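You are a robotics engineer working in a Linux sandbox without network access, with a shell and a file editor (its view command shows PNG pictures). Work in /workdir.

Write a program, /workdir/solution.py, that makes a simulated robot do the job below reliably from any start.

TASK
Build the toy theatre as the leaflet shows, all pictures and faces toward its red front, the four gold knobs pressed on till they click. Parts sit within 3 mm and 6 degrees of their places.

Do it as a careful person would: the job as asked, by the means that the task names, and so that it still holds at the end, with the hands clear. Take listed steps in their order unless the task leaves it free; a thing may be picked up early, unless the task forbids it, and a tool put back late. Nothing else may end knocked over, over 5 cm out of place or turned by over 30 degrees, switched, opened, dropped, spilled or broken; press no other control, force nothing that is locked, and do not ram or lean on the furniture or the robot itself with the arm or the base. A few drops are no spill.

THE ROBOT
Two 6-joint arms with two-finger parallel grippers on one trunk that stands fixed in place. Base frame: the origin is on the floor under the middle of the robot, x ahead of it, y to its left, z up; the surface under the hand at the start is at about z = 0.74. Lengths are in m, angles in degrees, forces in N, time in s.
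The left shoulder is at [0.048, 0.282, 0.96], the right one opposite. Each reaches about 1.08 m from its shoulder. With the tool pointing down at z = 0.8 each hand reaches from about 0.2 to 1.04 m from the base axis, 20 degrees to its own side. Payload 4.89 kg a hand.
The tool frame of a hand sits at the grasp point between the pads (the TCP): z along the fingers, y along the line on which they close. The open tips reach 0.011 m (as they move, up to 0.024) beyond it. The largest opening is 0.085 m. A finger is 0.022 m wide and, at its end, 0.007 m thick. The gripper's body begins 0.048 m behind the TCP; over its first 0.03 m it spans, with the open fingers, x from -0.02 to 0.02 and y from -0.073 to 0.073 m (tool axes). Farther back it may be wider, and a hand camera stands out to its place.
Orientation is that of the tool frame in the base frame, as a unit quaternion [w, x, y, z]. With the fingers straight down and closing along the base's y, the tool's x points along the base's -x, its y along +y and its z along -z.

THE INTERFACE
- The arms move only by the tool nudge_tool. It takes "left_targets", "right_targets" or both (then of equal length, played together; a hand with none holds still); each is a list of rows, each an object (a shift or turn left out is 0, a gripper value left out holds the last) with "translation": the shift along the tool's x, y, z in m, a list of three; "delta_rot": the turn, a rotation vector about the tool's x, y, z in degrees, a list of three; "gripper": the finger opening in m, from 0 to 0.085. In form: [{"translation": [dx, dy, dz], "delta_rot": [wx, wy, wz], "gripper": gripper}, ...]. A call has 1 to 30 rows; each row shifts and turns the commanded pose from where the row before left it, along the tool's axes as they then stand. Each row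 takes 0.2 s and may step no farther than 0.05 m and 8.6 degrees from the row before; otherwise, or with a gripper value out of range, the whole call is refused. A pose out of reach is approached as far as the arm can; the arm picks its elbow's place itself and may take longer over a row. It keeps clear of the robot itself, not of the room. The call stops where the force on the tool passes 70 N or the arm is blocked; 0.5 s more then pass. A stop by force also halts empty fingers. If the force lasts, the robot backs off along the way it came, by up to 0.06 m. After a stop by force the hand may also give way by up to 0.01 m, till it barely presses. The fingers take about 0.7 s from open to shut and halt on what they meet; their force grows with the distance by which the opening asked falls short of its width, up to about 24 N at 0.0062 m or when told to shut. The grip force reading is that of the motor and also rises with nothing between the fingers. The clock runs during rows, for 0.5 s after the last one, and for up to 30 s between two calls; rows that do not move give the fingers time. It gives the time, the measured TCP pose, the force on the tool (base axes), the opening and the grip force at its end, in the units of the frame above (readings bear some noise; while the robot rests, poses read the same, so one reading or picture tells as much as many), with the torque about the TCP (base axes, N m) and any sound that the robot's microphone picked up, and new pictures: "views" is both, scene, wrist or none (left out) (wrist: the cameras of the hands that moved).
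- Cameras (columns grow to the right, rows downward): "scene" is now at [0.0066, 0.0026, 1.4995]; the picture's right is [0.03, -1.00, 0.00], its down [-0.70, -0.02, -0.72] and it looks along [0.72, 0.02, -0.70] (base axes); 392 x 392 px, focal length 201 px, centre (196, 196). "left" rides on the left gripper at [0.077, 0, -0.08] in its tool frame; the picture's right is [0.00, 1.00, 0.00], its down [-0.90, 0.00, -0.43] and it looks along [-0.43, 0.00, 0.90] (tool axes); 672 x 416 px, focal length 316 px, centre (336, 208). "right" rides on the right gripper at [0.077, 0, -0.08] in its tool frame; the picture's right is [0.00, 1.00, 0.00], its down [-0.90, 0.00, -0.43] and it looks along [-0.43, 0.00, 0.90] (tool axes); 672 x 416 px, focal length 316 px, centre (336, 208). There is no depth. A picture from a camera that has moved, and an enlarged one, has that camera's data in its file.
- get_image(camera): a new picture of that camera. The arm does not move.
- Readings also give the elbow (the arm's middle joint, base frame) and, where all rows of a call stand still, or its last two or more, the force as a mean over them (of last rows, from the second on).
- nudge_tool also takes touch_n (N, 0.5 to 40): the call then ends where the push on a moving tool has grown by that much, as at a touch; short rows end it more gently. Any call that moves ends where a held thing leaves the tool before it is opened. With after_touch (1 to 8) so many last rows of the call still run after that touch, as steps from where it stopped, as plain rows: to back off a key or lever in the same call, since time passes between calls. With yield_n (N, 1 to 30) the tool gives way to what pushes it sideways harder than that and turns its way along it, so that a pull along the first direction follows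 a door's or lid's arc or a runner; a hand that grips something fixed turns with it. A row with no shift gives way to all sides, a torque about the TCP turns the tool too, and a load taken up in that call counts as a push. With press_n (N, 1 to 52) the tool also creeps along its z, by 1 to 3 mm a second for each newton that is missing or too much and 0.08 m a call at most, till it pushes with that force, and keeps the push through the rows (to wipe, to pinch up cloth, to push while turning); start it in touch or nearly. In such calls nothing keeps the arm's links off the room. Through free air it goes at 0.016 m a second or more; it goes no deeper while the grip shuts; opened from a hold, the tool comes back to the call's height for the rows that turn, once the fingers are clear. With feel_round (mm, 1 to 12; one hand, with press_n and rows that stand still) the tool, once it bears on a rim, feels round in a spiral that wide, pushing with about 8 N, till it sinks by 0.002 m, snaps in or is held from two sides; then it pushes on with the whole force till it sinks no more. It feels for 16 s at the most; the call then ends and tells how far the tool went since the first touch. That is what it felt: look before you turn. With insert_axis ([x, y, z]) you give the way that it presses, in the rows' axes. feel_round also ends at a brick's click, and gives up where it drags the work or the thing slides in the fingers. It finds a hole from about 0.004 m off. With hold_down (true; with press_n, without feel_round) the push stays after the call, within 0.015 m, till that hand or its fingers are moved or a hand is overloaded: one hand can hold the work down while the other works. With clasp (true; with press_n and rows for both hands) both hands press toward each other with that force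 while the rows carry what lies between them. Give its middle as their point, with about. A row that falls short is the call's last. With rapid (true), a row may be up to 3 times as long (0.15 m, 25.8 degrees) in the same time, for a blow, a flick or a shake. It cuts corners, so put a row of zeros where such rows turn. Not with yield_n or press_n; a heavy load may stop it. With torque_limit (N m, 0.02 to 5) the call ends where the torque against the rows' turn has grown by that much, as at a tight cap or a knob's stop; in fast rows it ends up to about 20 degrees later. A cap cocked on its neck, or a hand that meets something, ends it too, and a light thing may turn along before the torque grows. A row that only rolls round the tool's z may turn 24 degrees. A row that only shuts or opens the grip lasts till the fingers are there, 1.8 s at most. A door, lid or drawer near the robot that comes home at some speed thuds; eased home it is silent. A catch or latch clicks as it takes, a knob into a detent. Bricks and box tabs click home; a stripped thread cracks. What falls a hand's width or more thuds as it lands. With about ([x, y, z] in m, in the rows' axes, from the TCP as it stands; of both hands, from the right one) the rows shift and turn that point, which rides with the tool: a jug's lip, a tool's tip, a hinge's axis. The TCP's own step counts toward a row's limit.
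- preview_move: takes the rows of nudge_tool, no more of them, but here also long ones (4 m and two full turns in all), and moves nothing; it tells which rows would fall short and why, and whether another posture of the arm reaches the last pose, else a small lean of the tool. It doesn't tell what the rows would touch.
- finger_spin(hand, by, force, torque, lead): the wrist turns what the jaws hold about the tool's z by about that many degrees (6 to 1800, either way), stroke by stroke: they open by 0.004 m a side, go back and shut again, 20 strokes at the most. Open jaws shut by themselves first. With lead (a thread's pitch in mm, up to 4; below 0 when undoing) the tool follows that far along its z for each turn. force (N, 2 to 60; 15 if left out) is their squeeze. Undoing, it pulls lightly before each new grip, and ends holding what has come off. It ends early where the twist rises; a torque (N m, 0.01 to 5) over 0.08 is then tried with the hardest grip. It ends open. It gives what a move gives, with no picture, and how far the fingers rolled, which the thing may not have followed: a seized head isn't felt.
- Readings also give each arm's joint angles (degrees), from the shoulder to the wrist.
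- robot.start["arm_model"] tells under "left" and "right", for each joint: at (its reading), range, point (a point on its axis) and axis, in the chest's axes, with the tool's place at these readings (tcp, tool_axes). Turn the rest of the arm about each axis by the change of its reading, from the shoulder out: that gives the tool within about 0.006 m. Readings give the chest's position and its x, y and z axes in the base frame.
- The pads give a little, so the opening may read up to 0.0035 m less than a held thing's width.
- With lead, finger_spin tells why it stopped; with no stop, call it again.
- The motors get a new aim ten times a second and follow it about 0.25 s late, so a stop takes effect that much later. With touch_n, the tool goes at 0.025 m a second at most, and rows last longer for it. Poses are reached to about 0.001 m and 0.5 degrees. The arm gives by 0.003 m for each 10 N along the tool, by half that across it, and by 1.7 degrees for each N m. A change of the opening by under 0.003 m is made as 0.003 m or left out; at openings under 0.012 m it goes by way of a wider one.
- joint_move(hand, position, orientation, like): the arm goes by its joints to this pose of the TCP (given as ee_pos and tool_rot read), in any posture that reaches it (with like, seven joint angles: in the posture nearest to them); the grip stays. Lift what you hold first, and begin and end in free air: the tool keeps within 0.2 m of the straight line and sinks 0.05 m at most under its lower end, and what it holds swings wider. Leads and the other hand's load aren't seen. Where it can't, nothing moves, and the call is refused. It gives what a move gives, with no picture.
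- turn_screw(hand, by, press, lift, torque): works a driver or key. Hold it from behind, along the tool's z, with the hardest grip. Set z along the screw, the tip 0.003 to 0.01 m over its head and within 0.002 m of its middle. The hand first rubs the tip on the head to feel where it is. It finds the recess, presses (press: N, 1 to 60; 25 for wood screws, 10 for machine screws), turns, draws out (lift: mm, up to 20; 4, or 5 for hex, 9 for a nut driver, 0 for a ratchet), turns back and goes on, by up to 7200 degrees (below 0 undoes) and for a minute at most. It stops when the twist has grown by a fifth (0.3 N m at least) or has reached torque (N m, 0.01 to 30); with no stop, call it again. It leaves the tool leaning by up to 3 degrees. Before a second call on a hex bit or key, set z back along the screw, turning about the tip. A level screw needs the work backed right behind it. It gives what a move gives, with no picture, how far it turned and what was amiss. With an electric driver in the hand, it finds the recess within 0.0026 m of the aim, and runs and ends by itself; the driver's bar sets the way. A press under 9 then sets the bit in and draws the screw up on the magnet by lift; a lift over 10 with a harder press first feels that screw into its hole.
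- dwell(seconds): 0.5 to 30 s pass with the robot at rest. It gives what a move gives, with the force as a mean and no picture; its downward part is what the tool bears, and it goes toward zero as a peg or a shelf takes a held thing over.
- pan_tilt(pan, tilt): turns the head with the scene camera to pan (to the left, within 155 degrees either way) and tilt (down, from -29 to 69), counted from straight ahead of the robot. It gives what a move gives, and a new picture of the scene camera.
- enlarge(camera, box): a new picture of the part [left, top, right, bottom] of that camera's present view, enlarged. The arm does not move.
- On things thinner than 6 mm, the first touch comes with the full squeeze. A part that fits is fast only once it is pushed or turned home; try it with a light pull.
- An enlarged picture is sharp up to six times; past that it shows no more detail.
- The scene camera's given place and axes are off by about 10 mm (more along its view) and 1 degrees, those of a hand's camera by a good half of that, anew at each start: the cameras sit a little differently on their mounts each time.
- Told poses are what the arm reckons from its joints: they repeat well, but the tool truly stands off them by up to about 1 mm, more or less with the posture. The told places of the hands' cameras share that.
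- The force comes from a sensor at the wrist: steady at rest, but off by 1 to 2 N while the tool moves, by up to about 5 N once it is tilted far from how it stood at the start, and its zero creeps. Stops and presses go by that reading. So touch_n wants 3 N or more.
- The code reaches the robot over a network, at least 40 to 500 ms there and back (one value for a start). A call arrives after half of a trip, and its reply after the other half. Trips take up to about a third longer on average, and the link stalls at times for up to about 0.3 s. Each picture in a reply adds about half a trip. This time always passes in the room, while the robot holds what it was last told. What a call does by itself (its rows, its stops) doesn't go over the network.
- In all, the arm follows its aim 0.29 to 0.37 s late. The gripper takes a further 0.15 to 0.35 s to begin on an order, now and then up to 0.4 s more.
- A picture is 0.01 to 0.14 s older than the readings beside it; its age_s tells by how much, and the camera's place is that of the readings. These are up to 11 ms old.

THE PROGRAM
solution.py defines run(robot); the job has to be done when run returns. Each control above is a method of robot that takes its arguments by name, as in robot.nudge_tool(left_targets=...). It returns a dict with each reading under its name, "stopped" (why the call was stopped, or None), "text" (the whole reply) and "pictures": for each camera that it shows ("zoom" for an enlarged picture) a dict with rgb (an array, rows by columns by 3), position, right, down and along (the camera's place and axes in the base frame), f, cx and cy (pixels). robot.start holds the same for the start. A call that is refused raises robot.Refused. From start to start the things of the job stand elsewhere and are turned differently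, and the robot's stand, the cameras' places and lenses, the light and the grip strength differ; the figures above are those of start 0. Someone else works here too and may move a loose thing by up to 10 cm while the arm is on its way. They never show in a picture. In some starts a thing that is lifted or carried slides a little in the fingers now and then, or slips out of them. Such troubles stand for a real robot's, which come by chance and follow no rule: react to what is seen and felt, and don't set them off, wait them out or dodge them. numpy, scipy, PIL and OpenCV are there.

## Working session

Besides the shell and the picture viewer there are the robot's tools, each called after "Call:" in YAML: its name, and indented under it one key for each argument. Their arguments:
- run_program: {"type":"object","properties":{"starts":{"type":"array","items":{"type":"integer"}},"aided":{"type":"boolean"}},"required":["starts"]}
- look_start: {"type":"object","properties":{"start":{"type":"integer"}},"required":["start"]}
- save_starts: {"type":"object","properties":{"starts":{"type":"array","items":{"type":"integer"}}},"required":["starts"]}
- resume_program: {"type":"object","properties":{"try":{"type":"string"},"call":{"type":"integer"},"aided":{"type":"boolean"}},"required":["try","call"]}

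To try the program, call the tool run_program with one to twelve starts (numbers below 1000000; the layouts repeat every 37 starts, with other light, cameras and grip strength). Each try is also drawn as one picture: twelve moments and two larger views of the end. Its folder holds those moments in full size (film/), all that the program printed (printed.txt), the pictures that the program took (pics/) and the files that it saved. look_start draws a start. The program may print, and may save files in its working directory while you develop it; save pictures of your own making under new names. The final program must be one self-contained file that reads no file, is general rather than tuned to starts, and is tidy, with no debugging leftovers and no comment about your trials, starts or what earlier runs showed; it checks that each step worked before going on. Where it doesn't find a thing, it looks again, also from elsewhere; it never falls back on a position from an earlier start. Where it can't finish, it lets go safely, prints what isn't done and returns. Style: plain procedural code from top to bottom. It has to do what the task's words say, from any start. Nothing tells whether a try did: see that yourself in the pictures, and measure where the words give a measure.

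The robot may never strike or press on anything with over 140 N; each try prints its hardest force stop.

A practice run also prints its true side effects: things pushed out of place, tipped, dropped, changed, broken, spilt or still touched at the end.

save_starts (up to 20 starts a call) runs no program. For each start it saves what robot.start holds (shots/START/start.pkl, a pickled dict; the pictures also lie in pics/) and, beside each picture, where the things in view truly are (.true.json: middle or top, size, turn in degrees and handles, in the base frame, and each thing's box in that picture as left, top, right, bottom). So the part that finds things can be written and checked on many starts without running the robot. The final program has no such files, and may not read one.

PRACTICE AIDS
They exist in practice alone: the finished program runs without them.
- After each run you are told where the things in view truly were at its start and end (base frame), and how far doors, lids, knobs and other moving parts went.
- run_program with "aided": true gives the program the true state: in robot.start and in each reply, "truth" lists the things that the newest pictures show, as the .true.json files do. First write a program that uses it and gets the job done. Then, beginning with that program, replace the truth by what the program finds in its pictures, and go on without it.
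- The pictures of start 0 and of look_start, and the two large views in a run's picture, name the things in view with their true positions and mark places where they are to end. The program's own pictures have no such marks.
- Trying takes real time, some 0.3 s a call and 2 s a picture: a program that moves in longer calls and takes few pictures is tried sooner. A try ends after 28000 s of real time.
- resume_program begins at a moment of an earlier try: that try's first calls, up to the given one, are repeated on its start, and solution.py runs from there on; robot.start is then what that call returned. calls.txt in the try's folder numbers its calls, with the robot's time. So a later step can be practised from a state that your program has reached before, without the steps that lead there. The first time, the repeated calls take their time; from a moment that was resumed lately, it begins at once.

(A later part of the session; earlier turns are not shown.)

```bash
cd /workdir; ls; wc -l src/*; cat src/a_shapes.py src/b_arm.py
```

```text
build.py
dev
pics
runs
shots
solution.py
src
start0
   230 src/a_shapes.py
   334 src/b_arm.py
   415 src/c_vision.py
   130 src/d_survey.py
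   152 src/e_plan.py
   348 src/f_skills.py
   192 src/g_room.py
   129 src/h_search.py
    64 src/y_main.py
    90 src/z_debug.py
  2084 total
"""Builds the toy theatre of the leaflet with two arms and their hand cameras.

Every thing on the table is a set of convex solids with a pose. The same solids are used to find
the thing in pictures, to keep the hands clear of it and to check where it came to sit.
Shapes are given in mm, everything else is in m and degrees. A thing's x runs to the right as seen
from its front, its y to the back, its z up from its foot.
"""
import itertools
import math

import cv2
import numpy as np
from scipy import ndimage
from scipy.spatial import ConvexHull, cKDTree
from scipy.spatial.transform import Rotation

TABLE = 0.740
GREY, WOOD, RED, PINK, PURPLE, BLUE, GREEN, DARK = range(8)

things = {}
hands = {"left": {"side": 1}, "right": {"side": -1}}
link = {}
chance = np.random.default_rng(1)


# ---------------------------------------------------------------- poses

def shift(x=0.0, y=0.0, z=0.0):
    pose = np.eye(4)
    pose[:3, 3] = x, y, z
    return pose


def turn(x=0.0, y=0.0, z=0.0):
    pose = np.eye(4)
    pose[:3, :3] = cv2.Rodrigues(np.radians([x, y, z], dtype=float))[0]
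    return pose


def mm(x=0.0, y=0.0, z=0.0):
    return shift(x / 1000, y / 1000, z / 1000)


def inverse(pose):
    return np.linalg.inv(pose)


def carry(pose, points):
    return points @ pose[:3, :3].T + pose[:3, 3]


def rotation_of(pose):
    return Rotation.from_matrix(pose[:3, :3]).as_rotvec(degrees=True)


def heading(pose):
    return math.degrees(math.atan2(pose[1, 0], pose[0, 0]))


def tilt(pose):
    return math.degrees(math.acos(min(1.0, max(-1.0, pose[2, 2]))))


def wrap(degrees):
    return (degrees + 180) % 360 - 180


def length(vectors):
    return np.linalg.norm(vectors, axis=-1)


DOWN = turn(y=180)


# ---------------------------------------------------------------- shapes

def solid(corners, colour, front=None):
    """A convex solid: corners, face planes, face colours, and edges with their two faces."""
    corners = np.array(corners, float) / 1000
    hull = ConvexHull(corners)
    planes, face = np.unique(hull.equations.round(6) + 0.0, axis=0, return_inverse=True)
    face = face.ravel()
    edges = [(*np.delete(hull.simplices[i], k), face[i], face[j])
             for i, around in enumerate(hull.neighbors) for k, j in enumerate(around) if face[i] < face[j]]
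    colours = np.where(planes[:, 1] < -0.99, colour if front is None else front, colour)
    middle = (corners.min(0) + corners.max(0)) / 2
    return {"corners": corners, "planes": planes, "colours": colours, "edges": np.array(edges),
            "triangles": corners[hull.simplices], "middle": middle, "radius": length(corners - middle).max()}


def box(x, y, z, colour, front=None):
    return solid(list(itertools.product(x, y, z)), colour, front)


def lathe(profile, colour, x=0, y=0, sides=24):
    angles = np.arange(sides) * 2 * np.pi / sides
    return solid([(x + r * np.cos(a), y + r * np.sin(a), z) for r, z in profile for a in angles], colour)


def flat(outline, front):
    return solid([(side * x, y, z) for x, z in outline for side in (-1, 1) for y in (-2, 2)], WOOD, front)


def arc(wide, high, z, first=0, last=90, steps=7):
    angles = np.radians(np.linspace(first, last, steps))
    return list(zip(wide * np.cos(angles), z + high * np.sin(angles)))


def tab(half, top=14):
    return flat([(half - 1.5, 0), (half, 1.5), (half, top)], WOOD)


def paint(outline, colour, x=0):
    """A patch of a flat's picture."""
    return solid([(x + side * u, y, z) for u, z in outline for side in (-1, 1) for y in (-2.05, -2)], colour)


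def dot(x, z, radius, colour):
    return paint(arc(radius, radius, z, -90, 90), colour, x)


def doll(colour, *headwear):
    return [lathe([(11, 0), (12, 1), (12, 14), (9.3, 29), (6, 33)], colour),
            lathe(arc(9.3, 9.3, 41, -65, 75, 6), WOOD, sides=16), *headwear]


def bar():
    return [box((-127, 127), (-11, 11), (0, 10), BLUE),
            *[lathe([(3.5, -0.05), (3.5, 10.05)], DARK, x, sides=12) for x in (-115, 115)]]


def printed(across, up, colour):
    """A patch on the leaflet's sloping face."""
    return solid([(x, u * 150 / 304.5, u * 265 / 304.5 + z) for x in across for u in up for z in (0, 0.2)], colour)


def shape(solids, spacing=0.004):
    """A thing's solids, the most telling one first, with a cloud of points over their surface."""
    cloud = []
    for a, b, c in np.concatenate([s["triangles"] for s in solids]):
        steps = int(max(length(b - a), length(c - a), length(c - b)) / spacing * 1.5) + 1
        u, v = np.array([(i, j) for i in range(steps + 1) for j in range(steps + 1 - i)]).T / steps
        cloud.append(a + u[:, None] * (b - a) + v[:, None] * (c - a))
    corners = np.concatenate([s["corners"] for s in solids])
    cloud = np.concatenate([corners, *cloud])
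    cloud = cloud[np.unique((cloud / spacing).round(), axis=0, return_index=True)[1]]
    middle = (corners.min(0) + corners.max(0)) / 2
    return {"solids": solids, "cloud": cloud, "corners": corners, "middle": middle,
            "radius": length(corners - middle).max()}


STAGE_TOP, RACK_TOP, SOCKET, PEG = 26, 17, 14, 10
SLOTS = {"backdrop": (0, 64, 75), "hill": (0, 34, 60), "fir": (-66, 7, 13), "apple tree": (66, 7, 13),
         "toadstool": (58, -24, 9), "left curtain": (-83, -62, 17), "right curtain": (83, -62, 17)}
PEGS = {"green doll": (18, -52), "wizard": (-4, -2), "queen": (-40, -35)}
HOLES = {"back left": (-115, 65), "back right": (115, 65), "front left": (-115, -65), "front right": (115, -65)}
IN_RACK = {"left rack": {"toadstool": (0, -105), "hill": (0, -40), "fir": (-50, 30), "apple tree": (50, 30),
                         "backdrop": (0, 105)},
           "right rack": {"curtain 1": (-50, 40), "curtain 2": (50, 40), "post 1": (-75, -40),
                          "post 2": (-25, -40), "post 3": (25, -40), "post 4": (75, -40)}}
INLAY = (STAGE_TOP, STAGE_TOP + 0.05)

SHAPES = {
    "stage": shape([box((-130, 130), (-73, 80), (0, STAGE_TOP), WOOD),
                    box((-130, 130), (-80, -73), (0, STAGE_TOP), RED),
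                    *[box((x - half - 0.2, x + half + 0.2), (y - 2, y + 2), INLAY, DARK)
                      for x, y, half in SLOTS.values()],
                    *[lathe([(6.8, z) for z in INLAY], DARK, x, y, 20) for x, y in HOLES.values()],
                    *[lathe([(2.6, STAGE_TOP), (2.6, STAGE_TOP + PEG)], WOOD, x, y, 12)
                      for x, y in PEGS.values()]]),
    "left rack": shape([box((-105, 105), (-125, 125), (0, RACK_TOP), WOOD)]),
    "right rack": shape([box((-105, 105), (-62.5, 62.5), (0, RACK_TOP), WOOD)]),
    "leaflet": shape([printed((66, 181), (20, 70), WOOD), printed((66, 181), (9, 20), BLUE),
                      printed((66, 181), (70, 81), BLUE),
                      solid([(x, y, z) for x in (-210, 210) for y, z in ((0, 0), (150, 265), (195, 0))], GREY)], 0.01),
    "other work": shape([box((-1600, -1120), (0, 400), (0, 30), GREY), box((-1600, -1230), (400, 650), (0, 270), GREY)], 0.03),
    "green doll": shape(doll(GREEN, lathe(arc(9.8, 9.8, 42.5, 10, 80, 4), WOOD, sides=16))),
    "wizard": shape(doll(PURPLE, lathe([(10.5, 45.5), (10.5, 47)], PURPLE),
                         lathe([(7.5, 47), (0.5, 64)], PURPLE, sides=16))),
    "queen": shape(doll(PINK, lathe([(7.5, 47), (8.5, 55)], WOOD, sides=16))),
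    "toadstool": shape([flat(arc(19, 20, 35), RED), tab(9, 35), paint([(9, 14), (9, 35)], GREY)]),
    "hill": shape([flat([(95, 14), *arc(95, 28, 26, steps=9)], GREEN), tab(60),
                   solid([(x, y, z) for x, z in ((-20, 14), (16, 14), (0.5, 53.8), (-9.5, 53.8)) for y in (-2.05, -2)], WOOD),
                   *[dot(x, z, 3.3, DARK) for x, z in ((-70, 26), (-50, 36), (-35, 23), (35, 34), (52, 23), (72, 30))]]),
    "fir": shape([flat([(21.6, 54), (11.2, 81)], GREEN), flat([(28, 26), (17.6, 54)], GREEN),
                  flat([(15.2, 81), (2, 110)], GREEN), tab(13, 26), paint([(13, 14), (13, 26)], DARK)]),
    "apple tree": shape([flat(arc(28, 35, 73, -90, 90, 13), GREEN), tab(13, 45), paint([(13, 14), (13, 38)], DARK)]),
    "curtain": shape([flat([(20, 14), (20, 132)], RED), tab(17),
                      *[paint([(20, low), (20, high)], WOOD) for low, high in ((14, 20), (52.5, 59.2))]]),
    "backdrop": shape([flat([(95, 14), (95, 124)], BLUE), tab(75), paint([(19, 14), (19, 76)], GREY, -5),
                       *[paint([(8, 14), (8, 86)], GREY, x) for x in (-32, 22)], dot(55, 97, 15, WOOD),
                       *[paint([(11, 86), (0, 104)], RED, x) for x in (-32, 22)]]),
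    "post": shape([lathe([(6, 0), (7, 1), (7, 145)], GREY), lathe([(3, 145), (3, 161.5), (2, 163)], WOOD, sides=16)]),
    "back bar": shape(bar()),
    "gable": shape([*bar(), flat(arc(88, 42, 10, steps=9), WOOD), paint(arc(79, 32, 13.5, steps=9), BLUE)]),
    "knob": shape([lathe([(8, 0), (9, 1), (9, 12), (6.5, 17.5), (2, 20)], WOOD)]),
}


def kind_of(name):
    return name.rstrip("1234 ")


def shape_of(name):
    return SHAPES[kind_of(name)]


def pose_of(name):
    return things[name]["pose"]


def middle_of(name):
    return carry(pose_of(name), shape_of(name)["middle"])


def top_of(name):
    return carry(pose_of(name), shape_of(name)["corners"])[:, 2].max()


def riders(name):
    """The thing and all that sits in or on it."""
    return [name, *[rider for other in things if things[other].get("on") == name for rider in riders(other)]]


def relocate(name, pose):
    change = pose @ inverse(pose_of(name))
    for rider in riders(name):
        things[rider]["pose"] = change @ pose_of(rider)


# ---------------------------------------------------------------- the arms and what they may touch

TRAVEL_GAP, WIDE_GAP = 0.012, 0.022
TRAVEL_FLOOR = TABLE + 0.08
gripper_shapes = {}


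def fingertip(opening):
    """How far the tips reach beyond the TCP, from the finger's linkage."""
    return (math.sqrt(57.5 ** 2 - (opening * 500 - 5.5) ** 2) - 33) / 1000


def gripper(opening):
    width = round(opening * 1000)
    if width not in gripper_shapes:
        y, tip, shut = width / 2, fingertip(width / 1000) * 1000, 1 - width / 85
        solids = [box((-20, 20), (-42, 42), (-104, -48), DARK), lathe([(39, -242), (39, -100)], DARK, sides=12),
                  box((-56, -36), (-18, 18), (-122, -83), DARK), box((36, 108), (-25, 25), (-128, -72), DARK)]
        knuckle = [(y + 1, tip - 39), (y + 13, tip - 41), (y + 31, tip - 47), (68 - 6 * shut, 24 * shut - 88),
                   (40, -100), (8, -78)]
        for side, x in itertools.product((-1, 1), [(-1, 1)]):
            solids += [solid([(i * a, side * b, tip - c) for i in x for a, c in ((8, 0), (11, 3), (11, 38))
                              for b in (y, y + 7.5)], DARK),
                       box((-8, 8), (side * (y + 7), side * (y + 13)), (tip - 42, tip - 6), DARK),
                       solid([(i * 14, side * b, c) for i in x for b, c in knuckle], DARK),
                       solid([(i * 19.5, side * (b + j), c) for i in x for j in (-6, 6)
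                              for b, c in ((y + 7.7, tip - 39), (13, -80))], DARK)]
        corners = np.concatenate([s["corners"] for s in solids])
        gripper_shapes[width] = {"solids": solids, "corners": corners, "middle": np.array([0, 0, -0.1]), "radius": 0.17}
    return gripper_shapes[width]


def shoulder(hand):
    return np.array([0.06, 0.42 * hands[hand]["side"], 0.96])


def posture(hand, tool):
    """Reach to spare (below 0: not reached), the tool's roll counted through, and balls round the links."""
    side, axis = hands[hand]["side"], tool[:3, 2]
    wrist = tool[:3, 3] - 0.242 * axis - shoulder(hand)
    out = math.hypot(wrist[0], wrist[1])
    if out < 0.2:
        return out - 0.21, 0.0, None
    swing = math.atan2(wrist[1], wrist[0]) + side * math.asin(0.134 / out)
    ahead, left = np.array([math.cos(swing), math.sin(swing), 0]), np.array([-math.sin(swing), math.cos(swing), 0])
    pitch = math.atan2(-axis @ ahead, -axis[2])
    last = ahead * math.cos(pitch) - np.array([0, 0, math.sin(pitch)])
    bend = wrist - 0.1 * last
    u, v = bend @ ahead, bend[2]
    span = math.hypot(u, v)
    roll = math.degrees(math.atan2(tool[:3, 1] @ -last, tool[:3, 0] @ -last))
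    if not 0.25 < span < 0.817 or abs(axis @ left) > 0.94 or abs(roll) > 170 or math.degrees(pitch) > 60:
        return min(0.817 - span, -0.001), math.degrees(swing) + roll, None
    raised = math.atan2(v, u) + math.acos((span ** 2 + 0.425 ** 2 - 0.392 ** 2) / (2 * span * 0.425))
    elbow = 0.425 * (ahead * math.cos(raised) + np.array([0, 0, math.sin(raised)]))
    forearm = u * ahead + np.array([0, 0, v])
    balls = [(wrist, 0.06), (bend, 0.06), (forearm, 0.06), ((bend + forearm) / 2, 0.05), (elbow, 0.06)]
    balls += [(elbow + k * (forearm - elbow), 0.045) for k in (0.2, 0.4, 0.6, 0.8)]
    balls += [(wrist + k * axis, 0.045) for k in (0.06, 0.12)]
    return 0.817 - span, math.degrees(swing) + roll, np.array([(*(c + shoulder(hand)), r) for c, r in balls])


def reaches(hand, tool, spare=0.006):
    return posture(hand, tool)[0] >= spare


def drawn_in(hand, tool, most=0.2):
    """The same pose, drawn toward the shoulder as far as it takes to reach it."""
    way = shoulder(hand) - tool[:3, 3]
    for distance in np.arange(0, most, 0.01):
        nearer = shift(*way[:2] / length(way[:2]) * distance) @ tool
        if reaches(hand, nearer, 0.012):
            return nearer
    return tool


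def other(hand):
    return "left" if hand == "right" else "right"


def arm_balls(hand, tool, *more):
    """Balls (middle and radius) round an arm's links, its gripper and its side of the trunk."""
    links = posture(hand, tool)[2]
    balls = [(*carry(tool, np.array(c) / 1000), r) for c, r in
             (((0, 0, -10), 0.05), ((0, 0, -70), 0.075), ((75, 0, -100), 0.045), *more)]
    balls += [(0.03, y * hands[hand]["side"], 0.96, 0.13) for y in (0, 0.2, 0.4)]
    return np.array(balls) if links is None else np.concatenate([links, balls])


def obstacles(hand, without=(), parked_other=False):
    """Points on all things, and balls round the other arm: as it stands, or parked with room kept below it."""
    idle = other(hand)
    points = [carry(pose_of(name), shape_of(name)["cloud"]) for name in things
              if name not in without and name != hands[hand].get("load")]
    return {"points": np.concatenate([np.zeros((0, 3)), *points]),
            "arm": arm_balls(idle, parking(idle), ((0, 0, 80), 0.07), ((0, 0, 160), 0.05)) if parked_other
            else arm_balls(idle, hands[idle]["tool"])}


def gap(form, pose, points):
    """How far the nearest of the points is from a shape, counted up to 0.03 m."""
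    points = points[length(points - carry(pose, form["middle"])) < form["radius"] + 0.03]
    points = carry(inverse(pose), points)
    least = 0.03
    for piece in form["solids"]:
        near = points[(np.abs(points - piece["middle"]) < np.ptp(piece["corners"], axis=0) / 2 + least).all(1)]
        if len(near):
            least = min(least, (near @ piece["planes"][:, :3].T + piece["planes"][:, 3]).max(1).min())
    return least


def clearance(hand, tool, opening, around, load=None, floor=TABLE):
    """The least gap of arm, gripper and load (its shape and pose in the tool) to anything."""
    balls = posture(hand, tool)[2]
    if balls is None:
        return -1.0
    bodies = [(gripper(opening), tool)] + ([(load[0], tool @ load[1])] if load else [])
    corners = np.concatenate([carry(pose, form["corners"]) for form, pose in bodies])
    gaps = [corners[:, 2].min() - floor, (balls[:, 2] - balls[:, 3]).min() - TABLE - 0.01]
    for wall in link["walls"]:
        gaps += [(corners @ wall[:3]).min() + wall[3], (balls[:, :3] @ wall[:3] - balls[:, 3]).min() + wall[3]]
    own = np.concatenate([balls, [(*carry(tool, np.array([0.02, 0, -0.06])), 0.1)]])
    gaps.append((length(own[:, None, :3] - around["arm"][:, :3]) - own[:, 3:] - around["arm"][:, 3]).min() - 0.02)
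    high = around["points"][around["points"][:, 2] > (balls[:, 2] - balls[:, 3]).min() - 0.04]
    if len(high):
        gaps.append((length(high[:, None] - balls[:, :3]) - balls[:, 3]).min())
    if load:
        gaps.append(gap(*bodies[1], around["arm"][:, :3]) if min(gaps) > 0 else -1.0)
    if min(gaps) > 0:
        gaps += [gap(form, pose, around["points"]) for form, pose in bodies]
    return min(gaps)


def load_of(hand):
    name = hands[hand].get("load")
    return (shape_of(name), hands[hand]["hold"]) if name else None


def lowest(tool, opening, load=None):
    low = carry(tool, gripper(opening)["corners"])[:, 2].min()
    return min(low, carry(tool @ load[1], load[0]["corners"])[:, 2].min()) if load else low


# ---------------------------------------------------------------- moving

def note(reply):
    """Takes over the readings of a reply; what a hand holds goes with it."""
    for hand, state in hands.items():
        w, x, y, z = reply[hand + "_tool_rot"]
        state["tool"] = shift(*reply[hand + "_ee_pos"])
        state["tool"][:3, :3] = Rotation.from_quat([x, y, z, w]).as_matrix()
        state["opening"] = min(max(reply[hand + "_gripper_width"], 0.0), 0.085)
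        state["force"] = np.array(reply[hand + "_contact_force"])
        if state.get("load"):
            relocate(state["load"], state["tool"] @ state["hold"])
    return reply


def send(hand, rows, **options):
    """Runs rows on one hand and tells why they were stopped, if they were."""
    for first in range(0, len(rows), 30):
        reply = note(link["robot"].nudge_tool(**{hand + "_targets": rows[first:first + 30]}, **options))
        link["heard"] = link.get("heard", "") + "".join(line for line in reply["text"].splitlines() if "heard" in line)
        if "left the tool" in (reply["stopped"] or ""):
            raise RuntimeError(f"the {hand} hand lost what it held")
        if reply["stopped"]:
            return reply["stopped"]
    return None


def rows_along(poses):
    steps = [inverse(a) @ b for a, b in zip(poses, poses[1:])]
    return [{"translation": step[:3, 3].tolist(), "delta_rot": rotation_of(step).tolist()} for step in steps]


def coordinates(hand, tool):
    """Place, lean and roll: moving straight in these never turns the wrist through its stop."""
    axis = tool[:3, 2]
    lean = np.array([axis[1], -axis[0]])
    lean *= math.degrees(math.acos(min(1.0, -axis[2]))) / max(length(lean), 1e-9)
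    roll, counted = heading(inverse(turn(*lean)) @ tool @ DOWN), posture(hand, tool)[1]
    return np.array([*tool[:3, 3], *lean, counted + wrap(roll - counted)])


def tool_at(c):
    return shift(*c[:3]) @ turn(*c[3:5]) @ turn(z=c[5]) @ DOWN


def between(a, b, step, degrees):
    count = int(max(length(b[:3] - a[:3]) / step, (length(b[3:5] - a[3:5]) + abs(b[5] - a[5])) / degrees)) + 1
    return [tool_at(a + (b - a) * k / count) for k in range(1, count + 1)]


def glide(hand, *stops, step=0.04, **options):
    """Moves straight from stop to stop, resting briefly at each corner."""
    here, rows = hands[hand]["tool"], []
    for stop in stops:
        rows += [{}] * (2 if rows else 0)
        rows += rows_along([here, *between(coordinates(hand, here), coordinates(hand, stop), step, 8)])
        here = stop
    return send(hand, rows, **options)


def routes(hand, goal, attempts):
    """Lists of stops that lead to the goal clear of everything, low and roomy ones first."""
    start, opening, load, around = hands[hand]["tool"], hands[hand]["opening"], load_of(hand), obstacles(hand)
    rooms = [clearance(hand, pose, opening, around, load) for pose in (start, goal)]
    if not reaches(hand, goal, 0.003) or rooms[1] < 0.001:
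        return
    room = min(TRAVEL_GAP, *rooms) - 0.002
    floor = min(TRAVEL_FLOOR, *[lowest(pose, opening, load) for pose in (start, goal)]) - 0.002

    def free(pose, wanted):
        afar = min(length(pose[:2, 3] - end[:2, 3]) for end in (start, goal)) > 0.05
        return (lowest(pose, opening, load) > (TRAVEL_FLOOR - 0.002 if afar else floor)
                and clearance(hand, pose, opening, around, load) > (wanted - 0.002 if afar else room))

    heights = sorted(itertools.product(np.arange(8) * 0.025, (WIDE_GAP, TRAVEL_GAP)), key=lambda h: h[0] - 6 * h[1])
    for attempt in range(attempts):
        higher, wanted = heights[(attempt - 1) % 16] if attempt else (0, WIDE_GAP)
        top = max(start[2, 3], goal[2, 3]) + higher
        stops = [shift(*chance.normal(0, 0.06 * (attempt > 16), 2), top - end[2, 3]) @ end for end in (start, goal)]
        stops = [*([drawn_in(hand, stop) for stop in stops] if attempt else []), goal]
        stops = [b for a, b in zip([start, *stops], stops) if b is goal or np.abs(a - b).max() > 0.002]
        ends = [coordinates(hand, pose) for pose in (start, *stops)]
        if all(reaches(hand, stop, 0.003) for stop in stops) and all(
                free(pose, wanted) for a, b in zip(ends, ends[1:]) for pose in between(a, b, 0.015, 7)):
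            yield stops


def joints_allow(hand, stops):
    """Asks the robot whether its arm can follow that way."""
    ends = [coordinates(hand, pose) for pose in (hands[hand]["tool"], *stops)]
    poses = [hands[hand]["tool"], *[pose for a, b in zip(ends, ends[1:]) for pose in between(a, b, 0.12, 35)]]
    return "would fall short" not in link["robot"].preview_move(**{hand + "_targets": rows_along(poses)[:30]})["text"]


def go(hand, goal, attempts=17):
    """Goes to the goal if there is a free way; tells whether there was."""
    stops = next((s for s in itertools.islice(routes(hand, goal, attempts), 4) if joints_allow(hand, s)), None)
    if stops is None:
        return False
    stopped = glide(hand, *stops)
    if stopped or length(hands[hand]["tool"][:3, 3] - goal[:3, 3]) > 0.008:
        raise RuntimeError(stopped or f"the {hand} hand fell short")
    return True


def parking(hand):
    return shift(0.45, 0.56 if hand == "left" else -0.36, 1.10) @ DOWN


def parked(hand):
    return length(hands[hand]["tool"][:3, 3] - parking(hand)[:3, 3]) < 0.01


def park(hand):
    if not parked(hand):
        travel(hand, parking(hand))


def travel(hand, goal):
    """Goes to the goal on a free way; the other hand makes way if it has to."""
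    idle = other(hand)
    if go(hand, goal):
        return
    for place in (parking(idle), shift(0.3, 0, 0.1) @ parking(idle), parking(idle)):
        if length((hands[idle]["tool"] - place)[:3, 3]) > 0.01:
            go(idle, place, 150)
        if go(hand, goal, 150):
            return
    raise RuntimeError(f"no free way for the {hand} hand")


def slide(hand, way, step=0.002, **options):
    """Shifts the tool in the base's axes, by whole millimetres as the arm does."""
    count = math.ceil(length(np.array(way)) / step - 0.01)
    steps = np.diff(np.outer(np.arange(count + 1) / max(count, 1), way).round(3), axis=0)
    return send(hand, [{"translation": (s @ hands[hand]["tool"][:3, :3]).tolist()} for s in steps], **options)


def rise(hand, height):
    """Draws the tool straight up, as far as the arm reaches; a pressed arm first unbends."""
    goal = hands[hand]["tool"][2, 3] + height
    for _ in range(3):
        tool = hands[hand]["tool"]
        ways = [up for up in np.arange(goal - tool[2, 3], 0.002, -0.004) if reaches(hand, shift(z=up) @ tool, 0.002)]
        if ways and slide(hand, (0, 0, ways[0]), 0.006):
            raise RuntimeError(f"the {hand} hand was stopped on its way up")


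def touch_down(hand, depth, force=4):
    """Lowers the tool until it feels something twice at one height; tells whether it did within that depth."""
    goal, felt = hands[hand]["tool"][2, 3] - depth, math.inf
    while slide(hand, (0, 0, goal - hands[hand]["tool"][2, 3]), 0.002, touch_n=force):
        height = hands[hand]["tool"][2, 3]
        if felt - height < 0.0015 or height < goal + 0.006:
            return True
        felt = height
        slide(hand, (0, 0, 0.002))
    return False


def come_down(hand, tool):
    """Lines the tool up over a pose and lowers it there, feeling for anything in the way."""
    settle(hand, shift(z=hands[hand]["tool"][2, 3] - tool[2, 3]) @ tool)
    if touch_down(hand, hands[hand]["tool"][2, 3] - tool[2, 3], 6):
        raise RuntimeError(f"the {hand} hand met something on its way down")


def settle(hand, tool, point=np.zeros(3)):
    """A short move that brings a point (in the tool's axes) as near to its place as the arm can."""
    change = inverse(hands[hand]["tool"]) @ tool
    if length(rotation_of(change)) > 0.4:
        glide(hand, tool, step=0.008)
    for _ in range(2):
        miss = carry(tool, point) - carry(hands[hand]["tool"], point)
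        slide(hand, miss.round(3) * (np.abs(miss) > 0.00055), 0.008)
    if length(miss) > 0.006:
        raise RuntimeError(f"the {hand} hand does not get to its place")


def fingers(hand, opening):
    if opening == 0 or abs(opening - hands[hand]["opening"]) > 0.002:
        send(hand, [{"gripper": opening}])


def view_from(target, distance, bearing, slant):
    """The tool pose whose camera sees the target, clear of the fingers, along that bearing and slant."""
    tool = turn(z=bearing) @ turn(y=17 - slant) @ DOWN
    sight = tool[:3, :3] @ np.array([-math.sin(math.radians(17)), 0, math.cos(math.radians(17))])
    return shift(*(target - distance * sight - tool[:3, :3] @ np.array([0.077, 0, -0.08]))) @ tool
```

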